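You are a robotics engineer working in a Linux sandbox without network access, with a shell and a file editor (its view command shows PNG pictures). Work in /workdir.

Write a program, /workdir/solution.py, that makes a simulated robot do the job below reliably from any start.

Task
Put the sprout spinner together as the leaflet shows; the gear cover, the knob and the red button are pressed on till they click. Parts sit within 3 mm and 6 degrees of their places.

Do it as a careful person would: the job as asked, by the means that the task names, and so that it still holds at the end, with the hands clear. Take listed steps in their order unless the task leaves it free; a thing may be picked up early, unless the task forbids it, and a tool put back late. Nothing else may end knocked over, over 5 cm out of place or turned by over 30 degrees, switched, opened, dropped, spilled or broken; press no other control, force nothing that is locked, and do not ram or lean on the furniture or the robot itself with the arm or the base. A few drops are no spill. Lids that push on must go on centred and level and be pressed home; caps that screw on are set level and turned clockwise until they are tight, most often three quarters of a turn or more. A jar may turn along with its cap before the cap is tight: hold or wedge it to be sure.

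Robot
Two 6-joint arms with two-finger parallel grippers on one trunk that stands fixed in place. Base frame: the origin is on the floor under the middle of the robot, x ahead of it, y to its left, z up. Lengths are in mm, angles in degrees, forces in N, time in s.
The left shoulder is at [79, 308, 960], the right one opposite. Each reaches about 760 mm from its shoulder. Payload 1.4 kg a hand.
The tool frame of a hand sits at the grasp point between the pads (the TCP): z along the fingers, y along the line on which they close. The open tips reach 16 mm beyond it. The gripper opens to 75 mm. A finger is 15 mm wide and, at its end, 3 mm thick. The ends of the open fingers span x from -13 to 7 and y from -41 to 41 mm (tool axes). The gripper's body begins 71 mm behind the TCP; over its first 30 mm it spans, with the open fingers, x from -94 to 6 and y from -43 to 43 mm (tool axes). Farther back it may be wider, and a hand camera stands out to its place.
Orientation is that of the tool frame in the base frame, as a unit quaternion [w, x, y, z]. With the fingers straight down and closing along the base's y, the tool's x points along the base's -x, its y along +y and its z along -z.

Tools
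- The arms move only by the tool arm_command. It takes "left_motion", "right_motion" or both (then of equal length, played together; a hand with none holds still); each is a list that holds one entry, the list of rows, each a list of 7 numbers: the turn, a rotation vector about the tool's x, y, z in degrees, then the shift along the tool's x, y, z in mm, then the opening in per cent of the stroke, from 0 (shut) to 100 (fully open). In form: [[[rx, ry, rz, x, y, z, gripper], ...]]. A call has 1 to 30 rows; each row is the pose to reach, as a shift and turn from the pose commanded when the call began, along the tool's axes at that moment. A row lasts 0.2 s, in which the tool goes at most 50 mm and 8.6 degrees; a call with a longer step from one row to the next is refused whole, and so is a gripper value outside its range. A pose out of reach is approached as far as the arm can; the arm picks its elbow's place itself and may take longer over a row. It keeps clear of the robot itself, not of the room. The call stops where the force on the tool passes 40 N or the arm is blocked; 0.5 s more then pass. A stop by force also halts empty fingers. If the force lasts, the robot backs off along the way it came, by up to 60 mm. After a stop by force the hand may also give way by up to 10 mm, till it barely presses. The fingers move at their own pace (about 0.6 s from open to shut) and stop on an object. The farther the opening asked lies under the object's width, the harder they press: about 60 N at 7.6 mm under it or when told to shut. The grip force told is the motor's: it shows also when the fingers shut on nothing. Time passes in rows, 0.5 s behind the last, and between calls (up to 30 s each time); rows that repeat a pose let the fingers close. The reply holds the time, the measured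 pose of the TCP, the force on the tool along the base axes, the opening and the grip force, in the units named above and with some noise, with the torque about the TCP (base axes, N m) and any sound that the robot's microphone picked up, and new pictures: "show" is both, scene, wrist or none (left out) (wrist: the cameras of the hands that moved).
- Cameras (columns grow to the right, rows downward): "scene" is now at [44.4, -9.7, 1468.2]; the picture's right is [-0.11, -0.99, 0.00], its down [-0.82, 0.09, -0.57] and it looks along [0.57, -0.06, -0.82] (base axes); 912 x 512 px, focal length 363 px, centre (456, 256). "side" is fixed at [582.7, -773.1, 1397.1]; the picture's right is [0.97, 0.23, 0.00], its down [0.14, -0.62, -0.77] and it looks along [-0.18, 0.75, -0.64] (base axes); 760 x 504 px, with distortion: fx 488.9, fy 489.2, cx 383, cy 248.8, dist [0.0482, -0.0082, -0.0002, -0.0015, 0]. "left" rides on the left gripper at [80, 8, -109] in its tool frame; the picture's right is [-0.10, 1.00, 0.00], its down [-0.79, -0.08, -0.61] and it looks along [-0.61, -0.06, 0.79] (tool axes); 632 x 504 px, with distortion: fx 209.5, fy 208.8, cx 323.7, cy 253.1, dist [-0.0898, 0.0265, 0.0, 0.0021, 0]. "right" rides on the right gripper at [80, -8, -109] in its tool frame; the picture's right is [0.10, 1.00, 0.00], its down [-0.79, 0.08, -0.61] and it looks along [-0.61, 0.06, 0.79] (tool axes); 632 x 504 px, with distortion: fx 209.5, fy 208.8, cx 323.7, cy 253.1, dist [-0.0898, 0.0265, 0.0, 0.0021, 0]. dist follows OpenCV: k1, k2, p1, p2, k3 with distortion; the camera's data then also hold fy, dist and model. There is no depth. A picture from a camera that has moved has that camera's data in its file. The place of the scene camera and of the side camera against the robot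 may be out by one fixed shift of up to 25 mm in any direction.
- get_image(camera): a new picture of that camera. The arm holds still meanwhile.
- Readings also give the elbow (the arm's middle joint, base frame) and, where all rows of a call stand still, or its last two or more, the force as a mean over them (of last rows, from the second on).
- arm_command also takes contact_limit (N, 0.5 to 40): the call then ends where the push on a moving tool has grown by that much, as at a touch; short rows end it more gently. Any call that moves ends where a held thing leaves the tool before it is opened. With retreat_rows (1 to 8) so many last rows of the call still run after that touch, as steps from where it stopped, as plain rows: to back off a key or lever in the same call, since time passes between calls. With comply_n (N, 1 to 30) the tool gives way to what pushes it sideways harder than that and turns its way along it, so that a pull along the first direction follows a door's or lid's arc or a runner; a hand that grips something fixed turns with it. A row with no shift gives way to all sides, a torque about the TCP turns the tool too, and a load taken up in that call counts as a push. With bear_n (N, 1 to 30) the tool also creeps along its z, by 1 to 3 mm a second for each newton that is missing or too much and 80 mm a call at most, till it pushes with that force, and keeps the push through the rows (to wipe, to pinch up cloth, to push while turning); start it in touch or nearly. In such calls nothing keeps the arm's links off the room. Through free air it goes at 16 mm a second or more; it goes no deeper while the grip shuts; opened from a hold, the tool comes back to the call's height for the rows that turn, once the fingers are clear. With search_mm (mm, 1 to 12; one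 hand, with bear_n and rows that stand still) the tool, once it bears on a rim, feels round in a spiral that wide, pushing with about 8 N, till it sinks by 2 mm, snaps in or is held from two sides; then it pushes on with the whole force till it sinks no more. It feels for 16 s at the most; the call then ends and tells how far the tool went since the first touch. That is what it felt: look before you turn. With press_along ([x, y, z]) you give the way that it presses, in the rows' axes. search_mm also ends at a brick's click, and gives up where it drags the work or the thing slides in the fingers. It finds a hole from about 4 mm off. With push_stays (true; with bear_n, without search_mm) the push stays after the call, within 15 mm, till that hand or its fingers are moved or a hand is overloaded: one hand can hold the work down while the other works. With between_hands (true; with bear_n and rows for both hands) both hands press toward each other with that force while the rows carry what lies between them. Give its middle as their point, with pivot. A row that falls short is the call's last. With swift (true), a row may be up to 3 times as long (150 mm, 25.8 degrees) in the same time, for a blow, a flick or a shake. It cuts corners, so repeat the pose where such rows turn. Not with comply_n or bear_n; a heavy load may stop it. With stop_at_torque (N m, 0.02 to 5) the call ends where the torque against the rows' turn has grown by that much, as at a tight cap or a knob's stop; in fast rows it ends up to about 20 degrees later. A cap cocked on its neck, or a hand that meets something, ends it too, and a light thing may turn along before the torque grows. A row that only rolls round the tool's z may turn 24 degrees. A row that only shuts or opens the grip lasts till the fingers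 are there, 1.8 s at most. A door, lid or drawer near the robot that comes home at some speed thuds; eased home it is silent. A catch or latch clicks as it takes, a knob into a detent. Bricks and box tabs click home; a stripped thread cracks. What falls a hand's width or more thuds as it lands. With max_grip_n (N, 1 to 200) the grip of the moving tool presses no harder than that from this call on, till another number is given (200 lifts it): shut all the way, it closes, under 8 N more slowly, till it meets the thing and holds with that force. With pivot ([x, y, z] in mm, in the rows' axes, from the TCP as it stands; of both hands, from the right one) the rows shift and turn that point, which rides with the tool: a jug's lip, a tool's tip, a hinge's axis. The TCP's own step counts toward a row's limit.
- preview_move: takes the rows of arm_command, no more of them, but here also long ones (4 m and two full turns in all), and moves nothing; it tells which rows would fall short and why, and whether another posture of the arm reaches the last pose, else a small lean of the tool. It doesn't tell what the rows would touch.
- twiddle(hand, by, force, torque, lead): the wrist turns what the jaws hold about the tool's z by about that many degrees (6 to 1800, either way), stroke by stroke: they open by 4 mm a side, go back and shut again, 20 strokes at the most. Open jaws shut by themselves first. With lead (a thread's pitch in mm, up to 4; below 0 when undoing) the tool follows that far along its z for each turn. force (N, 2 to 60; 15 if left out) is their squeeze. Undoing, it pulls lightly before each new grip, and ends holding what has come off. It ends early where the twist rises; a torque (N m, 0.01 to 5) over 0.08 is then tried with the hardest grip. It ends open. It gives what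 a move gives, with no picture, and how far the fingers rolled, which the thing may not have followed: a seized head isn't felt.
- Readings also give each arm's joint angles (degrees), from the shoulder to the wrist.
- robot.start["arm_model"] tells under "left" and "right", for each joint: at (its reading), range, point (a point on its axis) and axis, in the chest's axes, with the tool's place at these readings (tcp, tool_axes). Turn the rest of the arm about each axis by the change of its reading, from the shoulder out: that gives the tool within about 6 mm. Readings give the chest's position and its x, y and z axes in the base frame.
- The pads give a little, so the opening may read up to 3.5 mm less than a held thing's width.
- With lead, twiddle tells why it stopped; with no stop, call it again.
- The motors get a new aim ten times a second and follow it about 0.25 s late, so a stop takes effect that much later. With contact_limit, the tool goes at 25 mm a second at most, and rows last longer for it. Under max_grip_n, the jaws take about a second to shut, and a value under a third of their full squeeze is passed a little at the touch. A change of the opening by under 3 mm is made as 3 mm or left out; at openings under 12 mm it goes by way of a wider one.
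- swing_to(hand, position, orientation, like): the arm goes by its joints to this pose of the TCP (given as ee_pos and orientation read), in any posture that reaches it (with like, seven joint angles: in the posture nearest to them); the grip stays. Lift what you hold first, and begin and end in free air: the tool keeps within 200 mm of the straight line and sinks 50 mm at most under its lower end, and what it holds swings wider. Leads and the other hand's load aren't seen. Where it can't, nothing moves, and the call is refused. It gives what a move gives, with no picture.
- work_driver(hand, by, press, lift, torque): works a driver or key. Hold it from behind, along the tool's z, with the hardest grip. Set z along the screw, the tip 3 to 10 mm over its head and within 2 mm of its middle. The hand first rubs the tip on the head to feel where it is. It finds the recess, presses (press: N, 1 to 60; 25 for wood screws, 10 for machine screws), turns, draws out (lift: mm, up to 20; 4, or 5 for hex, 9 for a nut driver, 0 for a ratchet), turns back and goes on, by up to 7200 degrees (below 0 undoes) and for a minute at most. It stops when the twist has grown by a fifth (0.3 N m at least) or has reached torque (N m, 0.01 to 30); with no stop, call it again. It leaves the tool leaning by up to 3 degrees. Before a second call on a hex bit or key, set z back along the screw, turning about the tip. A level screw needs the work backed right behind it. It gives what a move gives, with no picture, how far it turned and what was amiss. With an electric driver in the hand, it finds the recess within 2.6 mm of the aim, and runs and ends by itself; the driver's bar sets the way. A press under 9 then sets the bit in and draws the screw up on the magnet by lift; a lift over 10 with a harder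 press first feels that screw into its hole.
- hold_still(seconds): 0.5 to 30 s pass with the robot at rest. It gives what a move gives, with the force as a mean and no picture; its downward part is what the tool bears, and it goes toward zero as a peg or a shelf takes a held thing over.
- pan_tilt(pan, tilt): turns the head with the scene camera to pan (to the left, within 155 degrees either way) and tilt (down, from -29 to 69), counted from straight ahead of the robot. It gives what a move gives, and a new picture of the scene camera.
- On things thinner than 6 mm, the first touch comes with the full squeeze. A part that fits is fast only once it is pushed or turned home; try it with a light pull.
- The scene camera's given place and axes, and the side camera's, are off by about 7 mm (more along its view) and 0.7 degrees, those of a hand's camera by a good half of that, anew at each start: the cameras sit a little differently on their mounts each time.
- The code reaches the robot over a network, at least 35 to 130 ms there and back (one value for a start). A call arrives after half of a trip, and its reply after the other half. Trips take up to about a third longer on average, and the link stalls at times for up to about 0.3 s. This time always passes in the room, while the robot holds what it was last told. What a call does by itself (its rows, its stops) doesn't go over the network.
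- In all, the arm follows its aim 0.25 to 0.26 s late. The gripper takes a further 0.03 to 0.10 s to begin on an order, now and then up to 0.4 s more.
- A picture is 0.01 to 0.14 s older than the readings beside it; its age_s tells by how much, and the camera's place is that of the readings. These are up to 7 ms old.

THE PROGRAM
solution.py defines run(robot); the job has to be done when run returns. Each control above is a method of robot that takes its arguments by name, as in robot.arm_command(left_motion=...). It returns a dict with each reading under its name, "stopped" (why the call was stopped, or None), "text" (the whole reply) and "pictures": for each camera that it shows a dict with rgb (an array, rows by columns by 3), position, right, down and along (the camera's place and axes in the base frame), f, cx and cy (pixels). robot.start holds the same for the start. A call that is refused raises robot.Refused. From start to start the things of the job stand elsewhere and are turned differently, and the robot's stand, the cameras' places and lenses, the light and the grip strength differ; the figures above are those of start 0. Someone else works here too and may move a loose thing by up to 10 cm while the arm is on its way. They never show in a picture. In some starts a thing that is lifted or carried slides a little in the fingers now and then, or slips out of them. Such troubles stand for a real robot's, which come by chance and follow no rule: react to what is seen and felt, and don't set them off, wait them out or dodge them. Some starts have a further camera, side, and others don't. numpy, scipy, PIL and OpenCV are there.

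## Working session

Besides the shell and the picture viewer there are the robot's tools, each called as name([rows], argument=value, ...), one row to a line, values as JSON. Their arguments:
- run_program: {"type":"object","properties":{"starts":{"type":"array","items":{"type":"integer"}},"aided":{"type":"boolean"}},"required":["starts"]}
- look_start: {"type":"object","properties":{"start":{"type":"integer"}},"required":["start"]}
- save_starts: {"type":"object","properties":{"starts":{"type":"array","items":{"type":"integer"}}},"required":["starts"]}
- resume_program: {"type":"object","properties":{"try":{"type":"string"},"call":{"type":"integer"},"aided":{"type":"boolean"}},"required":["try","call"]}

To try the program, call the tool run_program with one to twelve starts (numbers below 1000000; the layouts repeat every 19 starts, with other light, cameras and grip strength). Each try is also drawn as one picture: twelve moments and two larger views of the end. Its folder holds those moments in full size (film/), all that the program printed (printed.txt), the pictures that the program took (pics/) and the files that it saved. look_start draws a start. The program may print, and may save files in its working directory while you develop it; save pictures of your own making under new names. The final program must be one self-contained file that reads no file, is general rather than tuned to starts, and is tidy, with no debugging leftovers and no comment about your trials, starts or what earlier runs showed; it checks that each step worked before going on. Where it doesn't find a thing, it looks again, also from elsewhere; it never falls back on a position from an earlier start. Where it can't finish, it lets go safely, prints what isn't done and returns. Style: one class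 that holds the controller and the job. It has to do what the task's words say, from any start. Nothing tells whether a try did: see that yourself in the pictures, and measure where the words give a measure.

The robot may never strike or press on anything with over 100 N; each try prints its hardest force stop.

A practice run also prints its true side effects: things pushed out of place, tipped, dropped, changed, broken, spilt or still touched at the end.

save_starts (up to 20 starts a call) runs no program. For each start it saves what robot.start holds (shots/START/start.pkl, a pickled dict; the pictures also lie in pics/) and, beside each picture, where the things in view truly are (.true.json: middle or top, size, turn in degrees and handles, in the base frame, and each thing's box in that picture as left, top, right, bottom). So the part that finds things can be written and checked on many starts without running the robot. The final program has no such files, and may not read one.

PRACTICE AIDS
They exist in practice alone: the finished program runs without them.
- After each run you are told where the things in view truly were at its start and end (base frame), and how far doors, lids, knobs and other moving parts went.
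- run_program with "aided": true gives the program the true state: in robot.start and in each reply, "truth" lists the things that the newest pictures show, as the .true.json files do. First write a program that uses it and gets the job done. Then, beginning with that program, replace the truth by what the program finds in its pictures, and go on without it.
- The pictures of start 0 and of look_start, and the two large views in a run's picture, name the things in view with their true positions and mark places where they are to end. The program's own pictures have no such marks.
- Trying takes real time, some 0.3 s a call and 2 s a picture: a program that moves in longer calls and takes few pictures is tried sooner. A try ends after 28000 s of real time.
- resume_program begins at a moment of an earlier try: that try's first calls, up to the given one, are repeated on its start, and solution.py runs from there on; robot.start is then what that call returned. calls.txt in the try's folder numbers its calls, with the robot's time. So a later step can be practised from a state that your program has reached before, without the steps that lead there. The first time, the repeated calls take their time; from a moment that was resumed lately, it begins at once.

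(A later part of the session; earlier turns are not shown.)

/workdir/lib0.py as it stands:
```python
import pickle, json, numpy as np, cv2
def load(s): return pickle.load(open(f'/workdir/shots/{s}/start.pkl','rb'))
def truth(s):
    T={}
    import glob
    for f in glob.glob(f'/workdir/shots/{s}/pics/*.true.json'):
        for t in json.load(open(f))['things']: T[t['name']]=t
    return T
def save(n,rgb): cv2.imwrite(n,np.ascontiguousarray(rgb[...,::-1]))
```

View /workdir/v/sc0.png

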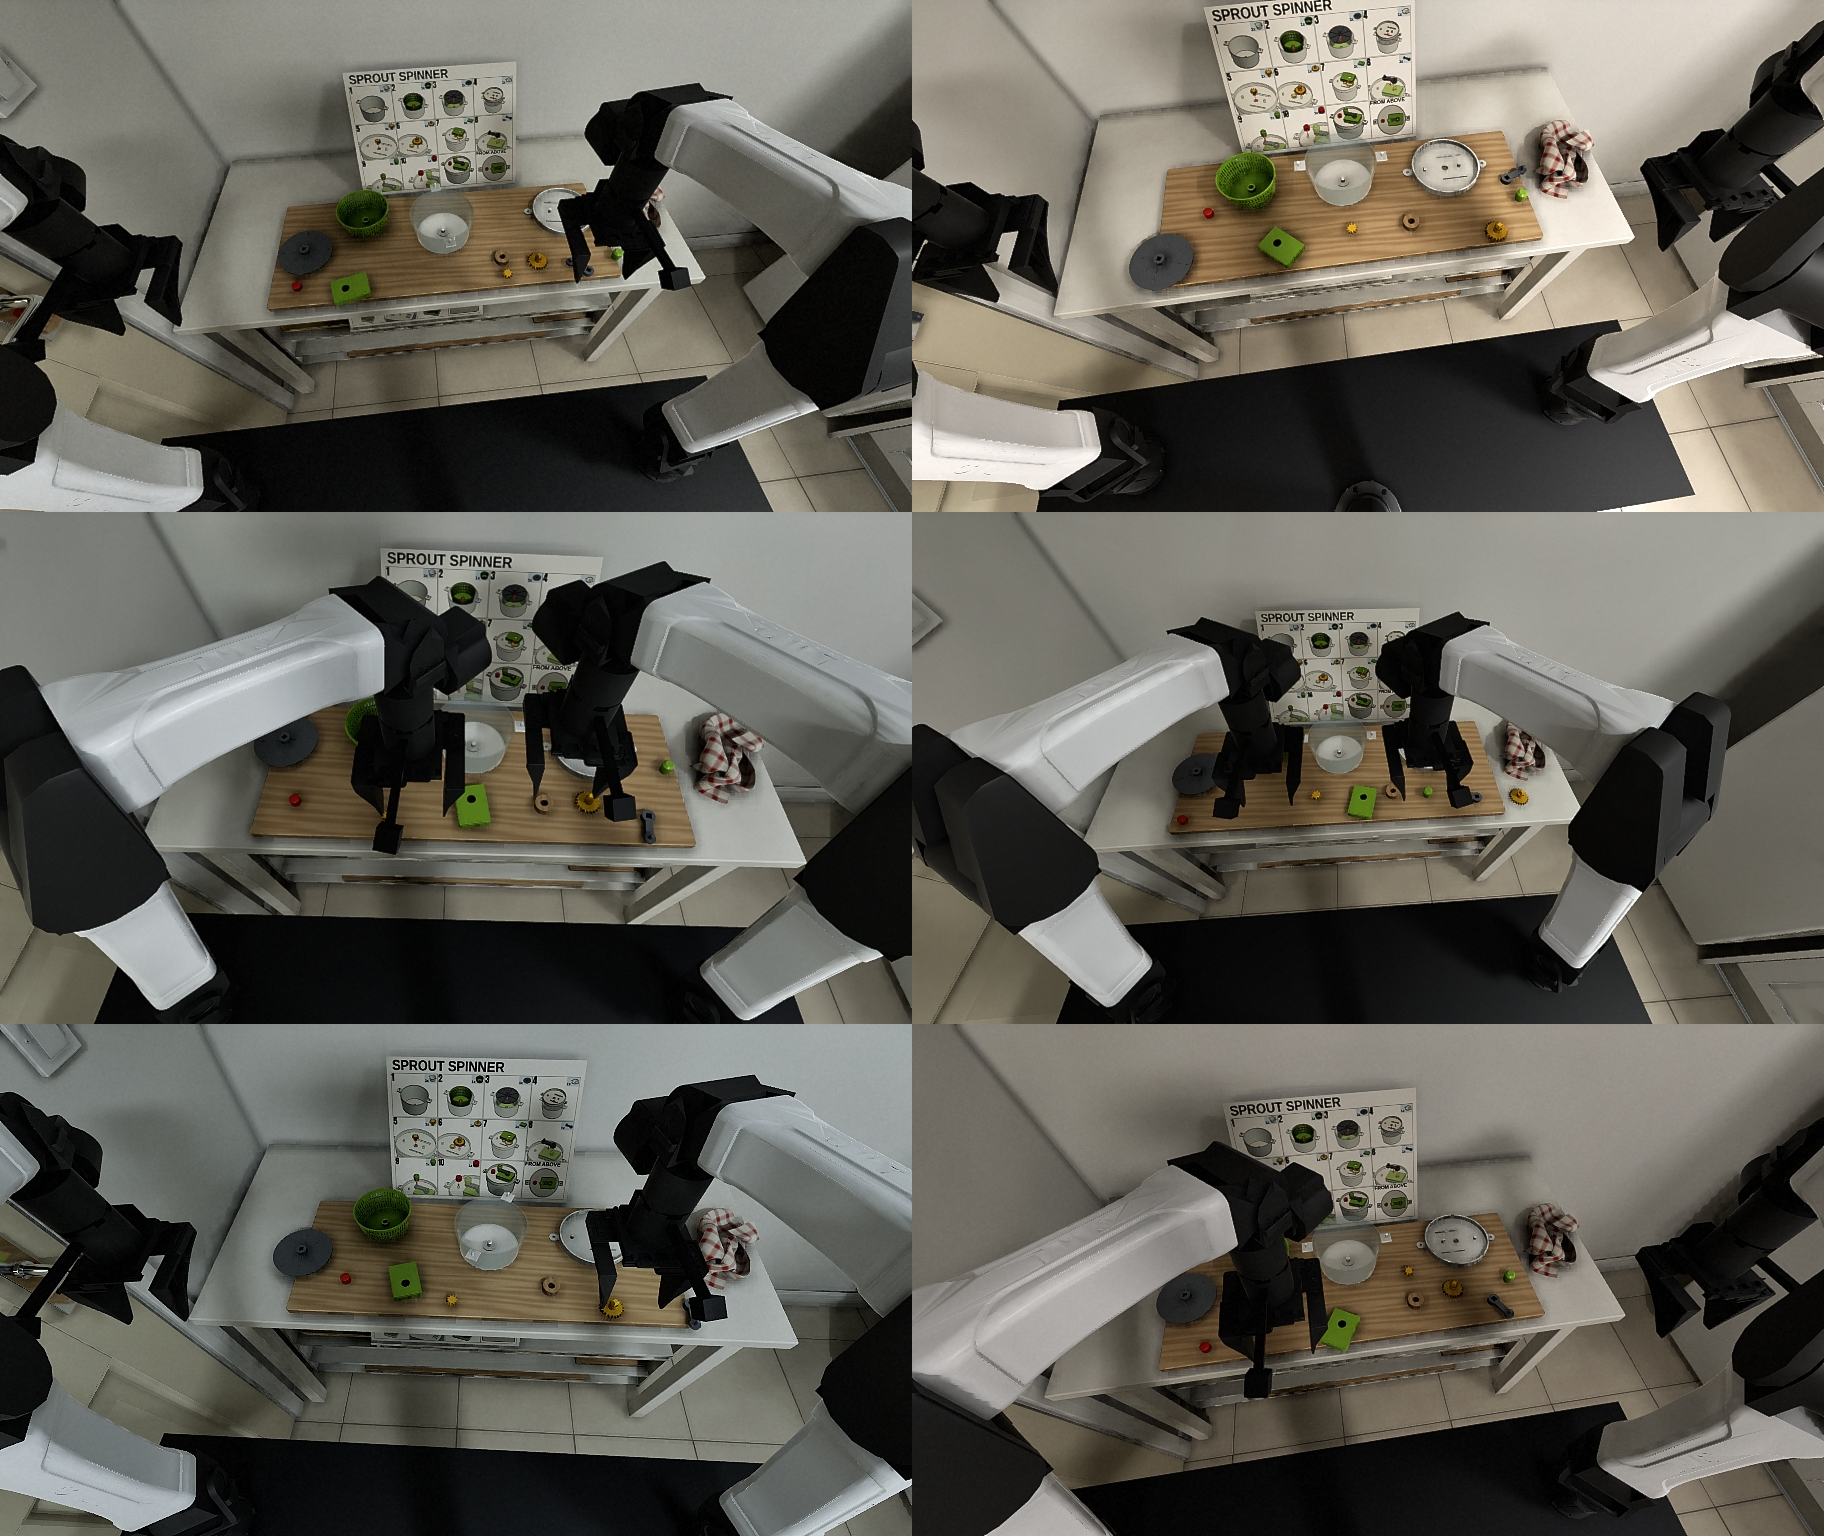

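```bash
cd /workdir; python3 -c "
from lib0 import *
N=['spinner bowl','spinner basket','drive plate','spinner lid','small gear','large gear','spinner crank','gear cover','crank knob','brake button','spinner board']
for s in range(19):
    d=load(s);T=truth(s)
    print(s,len(d['pictures']),' | '.join('%d %d %d y%d%s'%(*T[n]['centre'],T[n]['yaw'],' T%d'%T[n]['tilt'] if T[n]['tilt'] else '') if n in T else '-' for n in N), [n for n in T if n not in N and 'door' not in n])
"
```

```text
0 4 589 -30 799 y6 | 644 160 783 y-90 | 564 300 765 y-90 | 620 -340 763 y81 | 445 -163 766 y157 | 479 -242 771 y-70 | 451 -334 767 y52 | 451 188 763 y103 | 471 -428 769 y-27 | 470 308 763 y-70 | 574 -30 755 y-90 []
1 4 574 -30 799 y-90 | 583 173 783 y1 | 429 355 765 y-107 | 579 -265 763 y-90 | 442 -35 766 y-40 | 400 -333 771 y-61 | 534 -413 767 y-67 | 426 113 763 y47 | 474 -407 769 y152 | 532 266 763 y12 | - ['checked napkin']
2 4 524 -30 799 y-90 | 544 160 783 y-90 | 525 348 765 y-128 | 529 -265 763 y-90 | 358 123 766 y-57 | 403 -244 771 y-14 | 354 -347 767 y171 | 388 -27 763 y9 | 480 -407 769 y13 | 390 300 763 y-23 | 474 -30 755 y-90 []
3 4 574 20 799 y-90 | 594 210 783 y-90 | 531 382 765 y-70 | 579 -215 763 y-90 | 441 79 766 y-60 | 421 -431 755 y-74 | 417 -294 767 y87 | 421 -34 763 y-15 | 434 -194 769 y169 | 401 389 763 y8 | 524 20 755 y-90 []
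4 4 598 -35 799 y-24 | 651 200 783 y-82 | 562 367 765 y3 | 629 -265 763 y-90 | 449 38 766 y133 | 454 -276 771 y-62 | 444 -429 767 y175 | 497 137 763 y-164 | 555 -396 769 y20 | 498 261 763 y8 | 574 -30 755 y-90 []
5 4 571 -46 799 y-90 | 590 144 783 y-90 | 524 312 765 y-89 | 594 -311 763 y90 | 514 -176 766 y34 | 463 -265 771 y47 | 403 -354 767 y-152 | 399 -9 763 y-30 | 470 -395 769 y132 | 400 262 763 y45 | 521 -46 755 y-90 ['checked napkin']
6 4 574 -30 799 y-90 | 608 153 783 y95 | 544 394 760 y56 T11 | 579 -265 763 y-90 | 419 98 766 y-156 | 439 -230 771 y-90 | 439 -321 767 y-90 | 442 -75 763 y-6 | 508 -417 769 y138 | 654 254 763 y5 | - ['checked napkin']
7 4 574 20 799 y-90 | 570 208 783 y-6 | 478 383 765 y23 | 579 -215 763 y-90 | 376 -219 766 y60 | 439 -180 771 y-90 | 464 -256 767 y60 | 414 8 763 y12 | 479 -319 769 y94 | 604 385 763 y179 | - ['checked napkin']
8 4 624 20 799 y-90 | 644 210 783 y-90 | 517 399 765 y-132 | 627 -236 763 y179 | 478 -51 766 y-109 | 446 -389 767 y111 T39 | 489 -271 767 y-90 | 483 120 763 y110 | 564 -342 769 y-113 | 678 335 763 y-136 | 574 20 755 y-90 []
9 4 574 -80 799 y-90 | 594 110 783 y-90 | 490 312 765 y-25 | 579 -315 763 y-90 | 377 -238 766 y-143 | 455 -284 771 y113 | 416 -440 767 y-163 | 394 -19 763 y-95 | 410 -511 753 y149 | 605 211 763 y-71 | 524 -80 755 y-90 ['checked napkin']
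10 4 572 27 799 y-80 | 644 210 783 y-90 | 475 343 765 y13 | 629 -215 763 y-90 | 447 -100 766 y-14 | 486 -250 771 y-60 | 556 -356 767 y-9 | 470 206 763 y85 | 464 -371 769 y-2 | 660 387 763 y44 | - ['checked napkin']
11 4 624 20 799 y-90 | 602 205 783 y10 | 527 386 765 y-49 | 629 -215 763 y-90 | 459 -20 766 y-116 | 508 -182 771 y-134 | 477 -243 767 y-5 | 467 86 763 y-18 | 461 -414 753 y-58 | 657 331 763 y45 | 574 20 755 y-90 []
12 4 549 -76 799 y19 | 594 110 783 y-90 | 474 341 761 y146 T12 | 579 -315 763 y-90 | 391 -205 766 y78 | 439 -280 771 y-90 | 528 -470 767 y65 | 406 91 763 y-17 | 447 -513 753 y2 | 612 205 763 y-121 | 524 -80 755 y-90 []
13 4 624 20 799 y-90 | 644 210 783 y-90 | 531 406 765 y-7 | 629 -215 763 y-90 | 439 -398 750 y-149 | 457 -185 771 y19 | 472 -272 767 y25 | 478 -36 763 y-14 | 531 -347 769 y51 | 695 308 763 y82 | - []
14 4 521 64 799 y-90 | 542 254 783 y-90 | 394 424 765 y-7 | 525 -171 763 y-90 | 333 -186 766 y136 | 512 -322 771 y87 | 417 -214 767 y-96 | 378 221 763 y-50 | 425 -291 769 y3 | 557 344 763 y-47 | 471 64 755 y-90 ['checked napkin']
15 4 524 20 799 y-90 | 544 210 783 y-90 | 470 435 762 y97 T13 | 521 -273 763 y99 | 352 136 766 y-46 | 383 -439 755 y-94 | 389 -271 767 y-90 | 379 33 763 y-142 | 365 -359 769 y134 | 362 330 763 y55 | 474 20 755 y-90 []
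16 4 524 -30 799 y-90 | 544 160 783 y-90 | 473 376 764 y138 T15 | 527 -317 763 y87 | 574 -169 766 y81 | 377 -419 771 y-61 | 417 -325 767 y-96 | 354 48 763 y-151 | 373 -286 769 y82 | 450 257 763 y22 | 474 -30 755 y-90 ['checked napkin']
17 4 624 20 799 y-90 | 644 210 783 y-90 | 494 429 763 y-178 T14 | 629 -215 763 y-90 | 484 -78 766 y155 | 484 -230 771 y9 | 516 -411 749 y-11 T119 | 474 128 763 y-145 | 521 -314 769 y9 | 658 378 763 y-22 | - ['checked napkin']
18 4 526 49 799 y-90 | 545 240 783 y-90 | 447 443 765 y10 | 532 -186 763 y-90 | 329 172 766 y-21 | 363 -192 771 y179 | 502 -321 767 y177 | 379 258 763 y19 | 389 -367 751 y-177 T79 | 452 336 763 y97 | 476 49 755 y-90 []
```

View /workdir/v/sc6.png

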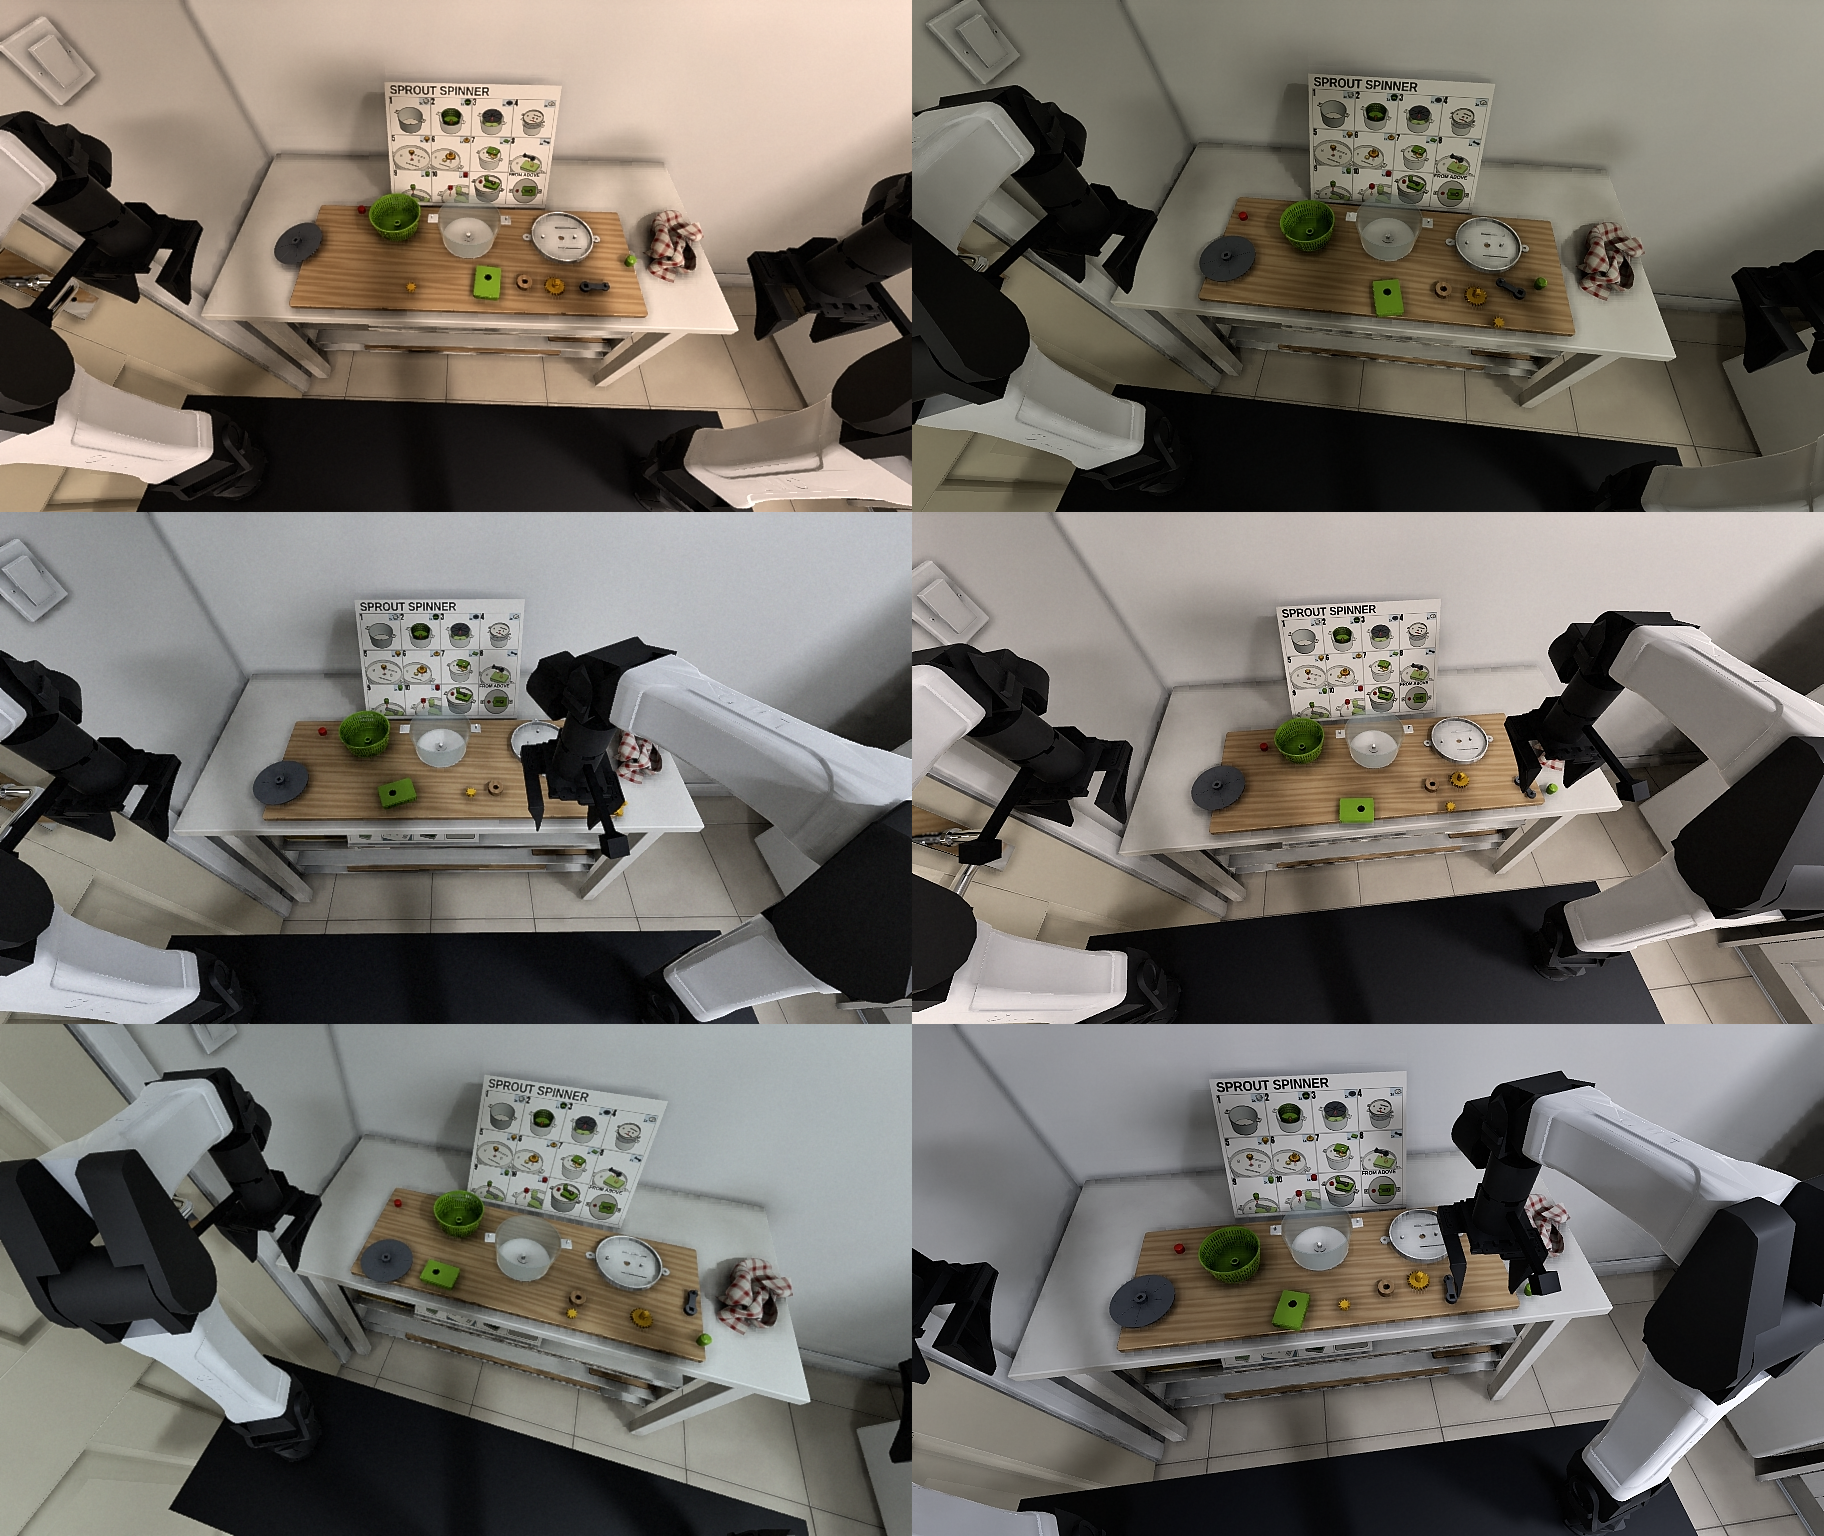

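```bash
cd /workdir
cat > solution.py <<'E'
import numpy as np, pickle, os, sys
from scipy.spatial.transform import Rotation as Rot
def q2R(q): return Rot.from_quat([q[1],q[2],q[3],q[0]]).as_matrix()
def R2q(R):
    q=Rot.from_matrix(R).as_quat(); return [q[3],q[0],q[1],q[2]]
DOWN=np.diag([-1.,1,-1])
def ori(yaw=0,pitch=0,roll=0):
    return Rot.from_euler('z',yaw,degrees=True).as_matrix()@Rot.from_euler('y',-pitch,degrees=True).as_matrix()@Rot.from_euler('x',roll,degrees=True).as_matrix()@DOWN
class J:
    def __init__(s,r):
        s.r=r; s.last=r.start
        s.cmd={h:(np.array(r.start[h+'_ee_pos']),q2R(r.start[h+'_orientation'])) for h in ('left','right')}
        s.g={'left':100,'right':100}; s.log=[]
    def move(s,h,p,R,g=None,show=None,step=30,**k):
        p0,R0=s.cmd[h]; g=s.g[h] if g is None else g; s.g[h]=g
        d=R0.T@(np.array(p)-p0); w=Rot.from_matrix(R0.T@R).as_rotvec(degrees=True)
        n=int(max(np.linalg.norm(d)/step,np.linalg.norm(w)/7,1))+1
        rows=[[*(w*i/n),*(d*i/n),g] for i in range(1,n+1)]
        rows+= [rows[-1]]*2
        if show: k['show']=show
        o=s.r.arm_command(**{h+'_motion':[[[float(x) for x in r] for r in rows]]},**k)
        s.cmd[h]=(np.array(p,float),R); s.last=o
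        e=Rot.from_matrix(q2R(o[h+'_orientation'])@R.T).as_rotvec(degrees=True)
        print(h,np.round(p),'err',np.round(np.array(o[h+'_ee_pos'])-p,1),np.round(e,1),'F',o[h+'_wrist_force'],'q',o[h+'_joint angles'],o['stopped'])
        return o
def run(robot):
    print(os.getcwd(), os.listdir('.'), os.path.exists('/workdir/lib0.py'))
    j=J(robot)
    o=j.move('right',[420,-200,1020],ori(10,30),show='wrist')
    print(o['text'])
    for (y,z,x) in [(-130,1000,700),(-130,930,690),(-30,930,690),(-30,1000,700)]:
        j.move('right',[x,y,z],ori(10,100),show='wrist')
        j.move('right',[x,y,z],ori(10,75),show='wrist')
    j.move('right',[420,-300,1020],ori(0,30))
    for (y,z,x) in [(100,1000,700),(100,930,690)]:
        j.move('left',[x,y,z],ori(-10,75),show='wrist')
E
```

```text
(no output)
```

run_program(starts=[2], aided=true)

```text
start 2: the program ran to its end; ended at 28 s after 12 calls; force stops 0; side effects: none; picture: runs/002_start2/film.png
truly, at the start (base frame, mm): spinner bowl middle [524.0, -30.0, 799.0], turned -90.0 degrees; spinner basket middle [544.0, 160.0, 783.0], turned -90.0 degrees; drive plate middle [525.0, 348.0, 765.0], turned -128.0 degrees; spinner lid middle [529.0, -265.0, 763.0], turned -90.0 degrees; small gear middle [358.0, 123.0, 766.0], turned -57.0 degrees; large gear middle [403.0, -244.0, 771.0], turned -14.0 degrees; spinner crank middle [354.0, -347.0, 767.0], turned 171.0 degrees; gear cover middle [388.0, -27.0, 763.0], turned 9.0 degrees; crank knob middle [480.0, -407.0, 769.0], turned 13.0 degrees; brake button middle [390.0, 300.0, 763.0], turned -23.0 degrees; spinner board middle [474.0, -30.0, 755.0], turned -90.0 degrees
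truly, at the end (base frame, mm): spinner bowl middle [525.0, -36.0, 799.0], turned -83.0 degrees; spinner basket middle [544.0, 160.0, 783.0], turned -90.0 degrees; drive plate middle [525.0, 348.0, 765.0], turned -128.0 degrees; spinner lid middle [529.0, -265.0, 763.0], turned -90.0 degrees; small gear middle [358.0, 123.0, 766.0], turned -57.0 degrees; large gear middle [403.0, -244.0, 771.0], turned -14.0 degrees; spinner crank middle [354.0, -347.0, 767.0], turned 171.0 degrees; gear cover middle [388.0, -27.0, 763.0], turned 9.0 degrees; crank knob middle [480.0, -407.0, 769.0], turned 13.0 degrees; brake button middle [390.0, 300.0, 763.0], turned -23.0 degrees; spinner leaflet middle [744.0, -51.0, 873.0], turned -91.0 degrees; spinner board middle [474.0, -30.0, 755.0], turned -90.0 degrees; checked napkin middle [520.0, -542.0, 761.0], its own corners [[527.0, -497.0, 741.0], [417.0, -520.0, 742.0], [545.0, -550.0, 780.0], [609.0, -596.0, 741.0]], 27% lying open
/workdir/runs/002_start2 ['.link', 'solution.py', 'printed.txt', 'pics'] True
right [ 420 -200 1020] err [-1.6  0.1 -0.6] [-0.1  0.3 -0.3] F [0.8, 0.5, 0.4] q [16.4, 4.6, 0.0, 93.0, 52.9, 93.4, 5.7] None
t: 2.0
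left_ee_pos: [266.8, 60.5, 992.9]
left_orientation: [0.003, 0.002, 1.0, 0.0]
left_wrist_force: [-0.8, 0.6, 0.0]
left_mean force: [-0.05, 0.34, -0.08]
left_torque: [0.02, -0.01, 0.03]
left_gripper_width: 74.9
left_gripper_force: 0.1
left_joint angles: [43.8, 16.4, 0.0, 82.8, 80.6, 90.2, 43.6]
left_elbow: [128.0, 235.0, 1213.1]
right_ee_pos: [418.4, -199.9, 1019.4]
right_orientation: [0.255, -0.082, 0.963, 0.021]
right_wrist_force: [0.8, 0.5, 0.4]
right_mean force: [0.88, 0.72, 0.36]
right_torque: [-0.01, 0.05, -0.03]
right_gripper_width: 74.9
right_gripper_force: 0.0
right_joint angles: [16.4, 4.6, 0.0, 93.0, 52.9, 93.4, 5.7]
right_elbow: [99.0, -288.1, 1223.1]
right joints allow a turn about the tool's z of: [110.0, -130.0]
chest position: [0.1, 0.0, 960.0]
chest axes: [[1.0, 0.0, 0.0], [0.0, 1.0, 0.0], [0.0, 0.0, 1.0]]
head pan, tilt: [1.0, 57.4]
right [ 700 -130 1000] err [-2.1  2.   0.5] [ 0.4  0.4 -0. ] F [-2.1, 0.1, 0.7] q [16.9, 45.6, 0.0, 92.3, -57.7, 96.9, -0.7] None
right [ 700 -130 1000] err [-0.9  1.3 -2.4] [-0.5  0.1  0. ] F [-3.1, -0.3, -1.1] q [16.5, 41.7, 0.0, 74.4, -10.8, 96.4, 1.3] None
right [ 690 -130  930] err [0.7 0.  3.5] [ 0.3 -0.2  0.1] F [0.5, 0.4, -0.6] q [16.8, 54.1, 0.0, 95.4, -69.9, 96.6, -0.9] None
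right [ 690 -130  930] err [ 0.   0.4 -6.5] [-0.2  0.3  0.3] F [0.9, 0.8, -1.2] q [16.6, 45.6, 0.0, 85.3, -25.5, 96.2, 1.6] None
right [690 -30 930] err [ 4.9 -3.2 23.2] [ 0.8 -2.6 -0.3] F [-3.2, -1.7, 4.0] q [27.0, 59.7, 0.0, 80.7, -63.7, 106.8, -3.6] None
right [690 -30 930] err [ -0.5  -0.6 -10.1] [-0.6  0.6 -0.1] F [0.6, -0.1, -0.6] q [26.9, 54.0, 0.0, 69.9, -17.5, 106.5, 4.3] None
right [ 700  -30 1000] err [-0.7 -1.2  7.8] [ 0.7 -0.7 -0. ] F [-2.5, -1.3, 1.3] q [26.9, 52.8, 0.0, 78.0, -52.0, 106.7, -2.8] None
right [ 700  -30 1000] err [-1.9  1.8  7.8] [ 0.1 -1.   0.1] F [-1.7, -0.5, -0.2] q [26.6, 50.8, 0.0, 57.0, -3.2, 105.9, 4.1] None
right [ 420 -300 1020] err [ 1.8 -0.5 -1. ] [ 0.1 -0.  -0.2] F [0.8, -0.7, -0.2] q [-0.1, 1.9, 0.0, 96.2, 51.8, 90.0, 0.1] None
left [ 700  100 1000] err [-1.5 -0.7  0.1] [-0.3  0.5  0.2] F [-1.8, 0.3, 0.7] q [19.6, 43.8, 0.0, 69.9, -8.0, 99.4, 3.0] None
left [690 100 930] err [1.1 0.1 3. ] [-0.2 -0.1  0.1] F [0.3, 0.0, 1.0] q [19.8, 46.8, 0.0, 81.1, -22.8, 99.5, 2.8] None
```

```bash
cd /workdir/runs/002_start2; ls . pics; cat calls.txt | cut -c1-200; cd /workdir; python3 -c "
import cv2,glob,numpy as np
fs=sorted(glob.glob('runs/002_start2/pics/*.png'))
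fs=[f for f in fs if '000' not in f]
print(fs)
ims=[cv2.imread(f)[::-1,::-1] for f in fs][:12]
while len(ims)<12: ims.append(ims[0]*0)
cv2.imwrite('v/a.png',np.vstack([np.hstack(ims[i:i+3]) for i in (0,3,6,9)]))
"
```

```text
.:
calls.txt
film
film.png
pics
printed.txt
solution.py

pics:
000_left.json
000_left.png
000_right.json
000_right.png
000_scene.json
000_scene.png
000_side.json
000_side.png
001_right.json
001_right.png
002_right.json
002_right.png
004_right.json
004_right.png
005_right.json
005_right.png
006_right.json
006_right.png
008_right.json
008_right.png
009_right.json
009_right.png
010_right.json
010_right.png
012_right.json
012_right.png
015_left.json
015_left.png
016_left.json
016_left.png
1 2.0 s arm_command
2 5.3 s arm_command
3 7.1 s arm_command
4 9.0 s arm_command
5 10.8 s arm_command
6 12.7 s arm_command
7 14.5 s arm_command
8 16.4 s arm_command
9 18.2 s arm_command
10 21.9 s arm_command
11 25.9 s arm_command
12 27.5 s arm_command
['runs/002_start2/pics/001_right.png', 'runs/002_start2/pics/002_right.png', 'runs/002_start2/pics/004_right.png', 'runs/002_start2/pics/005_right.png', 'runs/002_start2/pics/006_right.png', 'runs/002_start2/pics/008_right.png', 'runs/002_start2/pics/009_right.png', 'runs/002_start2/pics/010_right.png', 'runs/002_start2/pics/012_right.png', 'runs/002_start2/pics/015_left.png', 'runs/002_start2/pics/016_left.png']
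```

View /workdir/v/a.png

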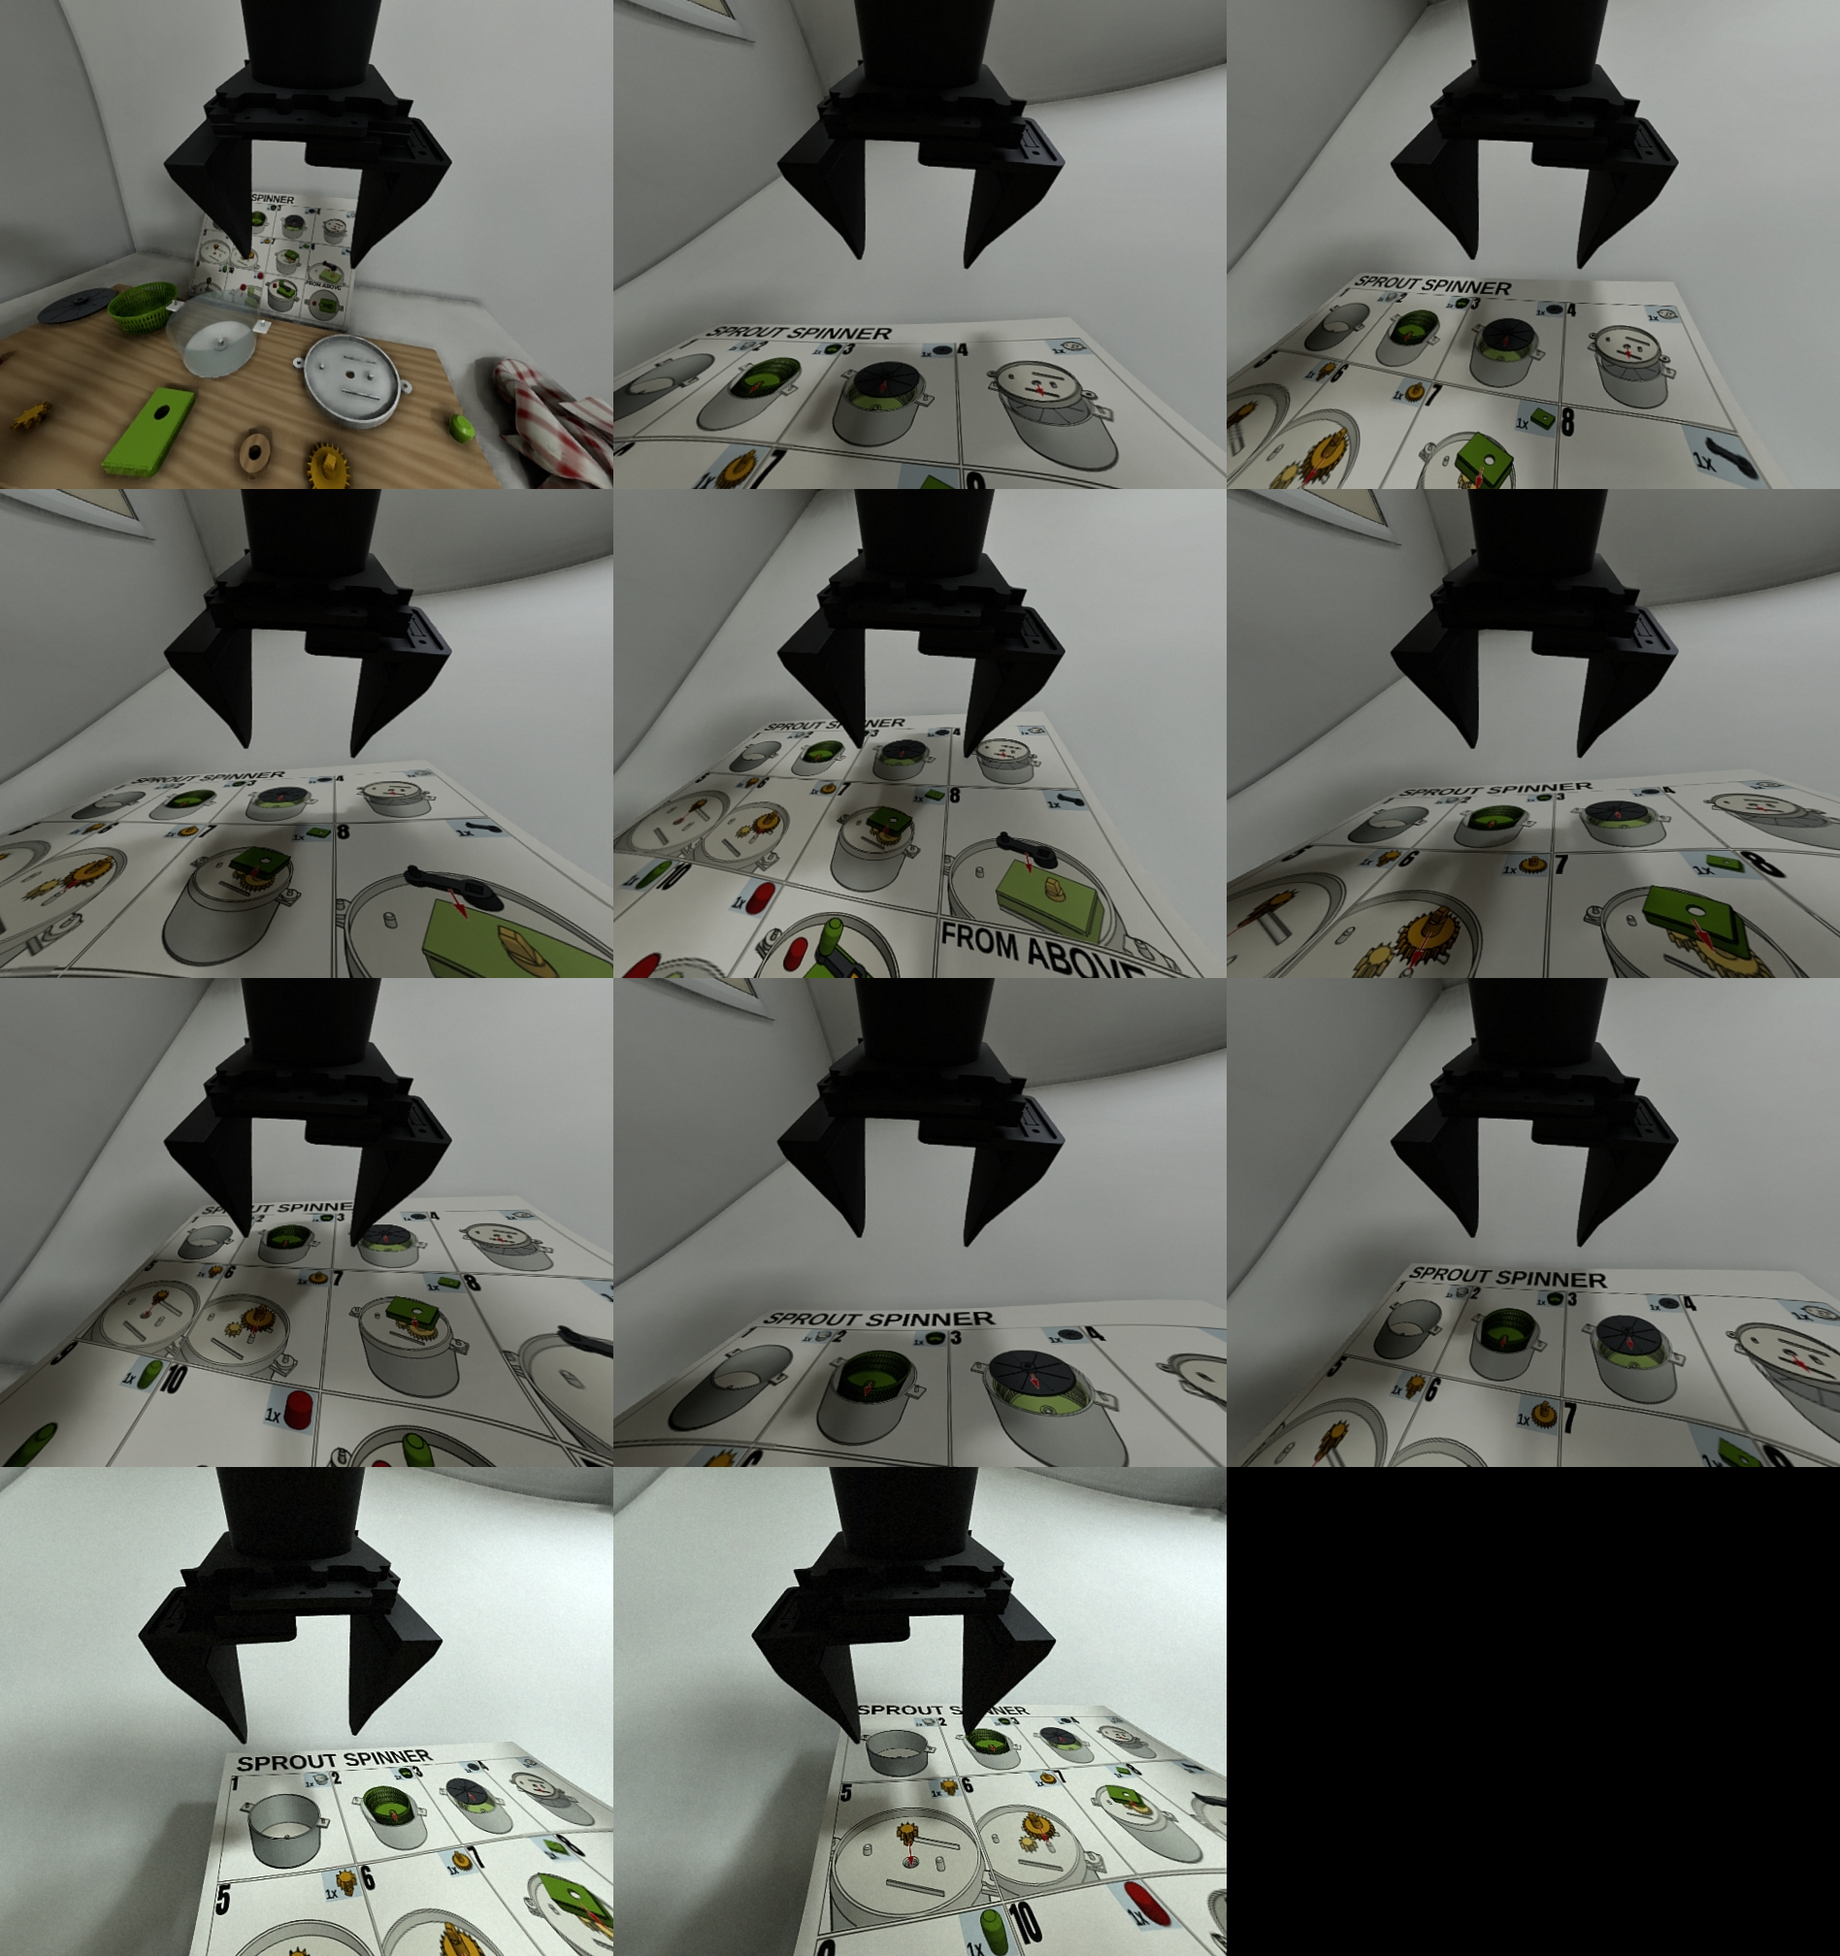

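```bash
cd /workdir; python3 - <<'E'
s=open('solution.py').read()
s=s[:s.index('def run')]
open('dev0.py','w').write(s)
E
cat > solution.py <<'E'
import sys; sys.path.insert(0,'/workdir')
from dev0 import *
def run(robot):
    j=J(robot)
    j.move('right',[380,-380,1020],ori(0,30))
    j.move('left',[420,100,1020],ori(-10,30),show='wrist')
    for y in (90,0,-90,-170):
      for (x,z,t) in [(740,1000,55),(705,930,45),(675,880,35)]:
        j.move('left',[x,y,z],ori(-15,t),show='wrist')
      j.move('left',[680,y,1000],ori(-15,50))
    j.move('left',[420,200,1020],ori(-10,30))
E
```

```text
(no output)
```

run_program(starts=[2], aided=true)

```text
start 2: the program ran to its end; ended at 34 s after 19 calls; force stops 0; side effects: none; picture: runs/003_start2/film.png
truly, at the start (base frame, mm): spinner bowl middle [524.0, -30.0, 799.0], turned -90.0 degrees; spinner basket middle [544.0, 160.0, 783.0], turned -90.0 degrees; drive plate middle [525.0, 348.0, 765.0], turned -128.0 degrees; spinner lid middle [529.0, -265.0, 763.0], turned -90.0 degrees; small gear middle [358.0, 123.0, 766.0], turned -57.0 degrees; large gear middle [403.0, -244.0, 771.0], turned -14.0 degrees; spinner crank middle [354.0, -347.0, 767.0], turned 171.0 degrees; gear cover middle [388.0, -27.0, 763.0], turned 9.0 degrees; crank knob middle [480.0, -407.0, 769.0], turned 13.0 degrees; brake button middle [390.0, 300.0, 763.0], turned -23.0 degrees; spinner board middle [474.0, -30.0, 755.0], turned -90.0 degrees
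truly, at the end (base frame, mm): spinner bowl middle [524.0, -30.0, 799.0], turned -90.0 degrees; spinner basket middle [544.0, 160.0, 783.0], turned -90.0 degrees; drive plate middle [525.0, 348.0, 765.0], turned -128.0 degrees; spinner lid middle [529.0, -265.0, 763.0], turned -90.0 degrees; small gear middle [358.0, 123.0, 766.0], turned -57.0 degrees; large gear middle [403.0, -244.0, 771.0], turned -14.0 degrees; spinner crank middle [354.0, -347.0, 767.0], turned 171.0 degrees; gear cover middle [388.0, -27.0, 763.0], turned 9.0 degrees; crank knob middle [480.0, -407.0, 769.0], turned 13.0 degrees; brake button middle [390.0, 300.0, 763.0], turned -23.0 degrees; checked napkin middle [520.0, -542.0, 761.0], its own corners [[527.0, -497.0, 741.0], [417.0, -520.0, 742.0], [545.0, -550.0, 780.0], [609.0, -596.0, 741.0]], 27% lying open; door lever middle [189.0, 622.0, 1021.0], turned to -0.0 degrees (shut 0.0, open 40.0)
truly, parts that move: door lever turns from 0 (shut) to 40 (open) degrees: -0 at the start, -0 to -0 on the way, -0 at the end
right [ 380 -380 1020] err [-1.1 -0.6  0.6] [-0.1 -0.   0.1] F [-0.6, 0.2, -0.3] q [-16.3, -4.5, 0.0, 101.9, 53.7, 82.0, -14.3] None
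left [ 420  100 1020] err [-0.3  1.1 -3.1] [-0.1  0.3  0.2] F [-2.8, 2.0, -4.1] q [31.1, 14.2, 0.0, 82.1, 55.7, 100.3, 18.8] None
left [ 740   90 1000] err [-86.8   1.6  12.2] [1.  5.6 1.8] F [-2.0, 0.5, 0.0] q [20.4, 60.8, 0.0, 16.1, 53.9, 95.1, 5.0] None
left [705  90 930] err [-94.7   3.4   2.5] [1.9 7.2 1.5] F [3.1, -2.1, 0.9] q [21.5, 51.2, 0.0, 46.9, 44.5, 94.8, 6.2] None
left [675  90 880] err [-99.1   5.4  17. ] [1.3 6.  1.2] F [0.9, -0.2, 0.3] q [22.2, 51.2, 0.0, 51.8, 48.3, 93.8, 7.5] None
left [ 680   90 1000] err [-84.4   3.1   6.9] [1.3 7.5 1.4] F [-0.3, -1.6, -0.5] q [22.2, 43.2, 0.0, 46.5, 48.2, 95.5, 6.8] None
left [ 740    0 1000] err [-120.3   57.    16.1] [1.6 8.7 1.4] F [-1.4, 1.2, 0.9] q [25.0, 58.7, 0.0, 17.3, 58.3, 97.8, 8.3] None
left [705   0 930] err [-134.1   59.5    4.8] [ 3.  10.5  1.2] F [0.6, 0.2, -0.8] q [26.6, 48.4, 0.0, 50.0, 48.2, 97.4, 10.4] None
left [675   0 880] err [-138.7   58.4   25.4] [1.9 8.6 1.5] F [-0.2, 0.6, 0.9] q [27.7, 48.2, 0.0, 54.4, 51.8, 96.0, 12.9] None
left [ 680    0 1000] err [-121.1   54.2   14.9] [ 2.  10.   1.3] F [-1.0, 0.5, -1.3] q [27.9, 41.9, 0.0, 45.4, 53.7, 98.7, 11.4] None
left [ 740  -90 1000] err [-158.7  110.8   16.6] [ 2.7 11.8  1.1] F [-0.8, 2.6, 0.8] q [30.3, 57.7, 0.0, 17.0, 63.5, 100.8, 12.5] None
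left [705 -90 930] err [-170.8  115.2   19. ] [ 3.3 12.3  1.6] F [2.3, -1.3, 0.4] q [31.8, 46.6, 0.0, 49.1, 53.5, 99.8, 15.6] None
left [675 -90 880] err [-180.6  114.9   31.7] [ 2.7 12.   1.3] F [1.6, 0.4, 1.2] q [33.1, 46.8, 0.0, 54.7, 56.9, 97.1, 18.2] None
left [ 680  -90 1000] err [-155.8  108.5   20.5] [ 2.8 12.8  1.4] F [-0.6, 0.0, -0.2] q [33.4, 43.8, 0.0, 39.1, 61.8, 101.4, 16.4] None
left [ 740 -170 1000] err [-201.   169.2   27.3] [ 3.2 15.3  1.1] F [0.7, -0.5, 0.8] q [34.6, 55.4, 0.0, 16.7, 70.1, 102.6, 16.8] None
left [ 705 -170  930] err [-219.1  173.1   28.4] [ 4.3 16.2  1.3] F [4.7, -3.1, 1.7] q [36.6, 43.1, 0.0, 51.7, 59.0, 100.6, 20.3] None
left [ 675 -170  880] err [-229.   174.2   43.5] [ 3.5 15.7  1.1] F [1.3, -1.1, 0.6] q [37.9, 42.9, 0.0, 58.1, 61.3, 97.2, 23.0] None
left [ 680 -170 1000] err [-199.4  168.7   37.2] [ 3.4 16.1  1.4] F [-2.2, 1.6, -1.5] q [37.9, 42.8, 0.0, 35.2, 70.5, 102.6, 21.0] None
left [ 420  200 1020] err [-108.    42.8   94. ] [2.4 9.3 0.1] F [0.2, -0.3, 0.5] q [13.5, -4.1, 0.0, 76.5, 87.3, 91.8, 2.9] None
```

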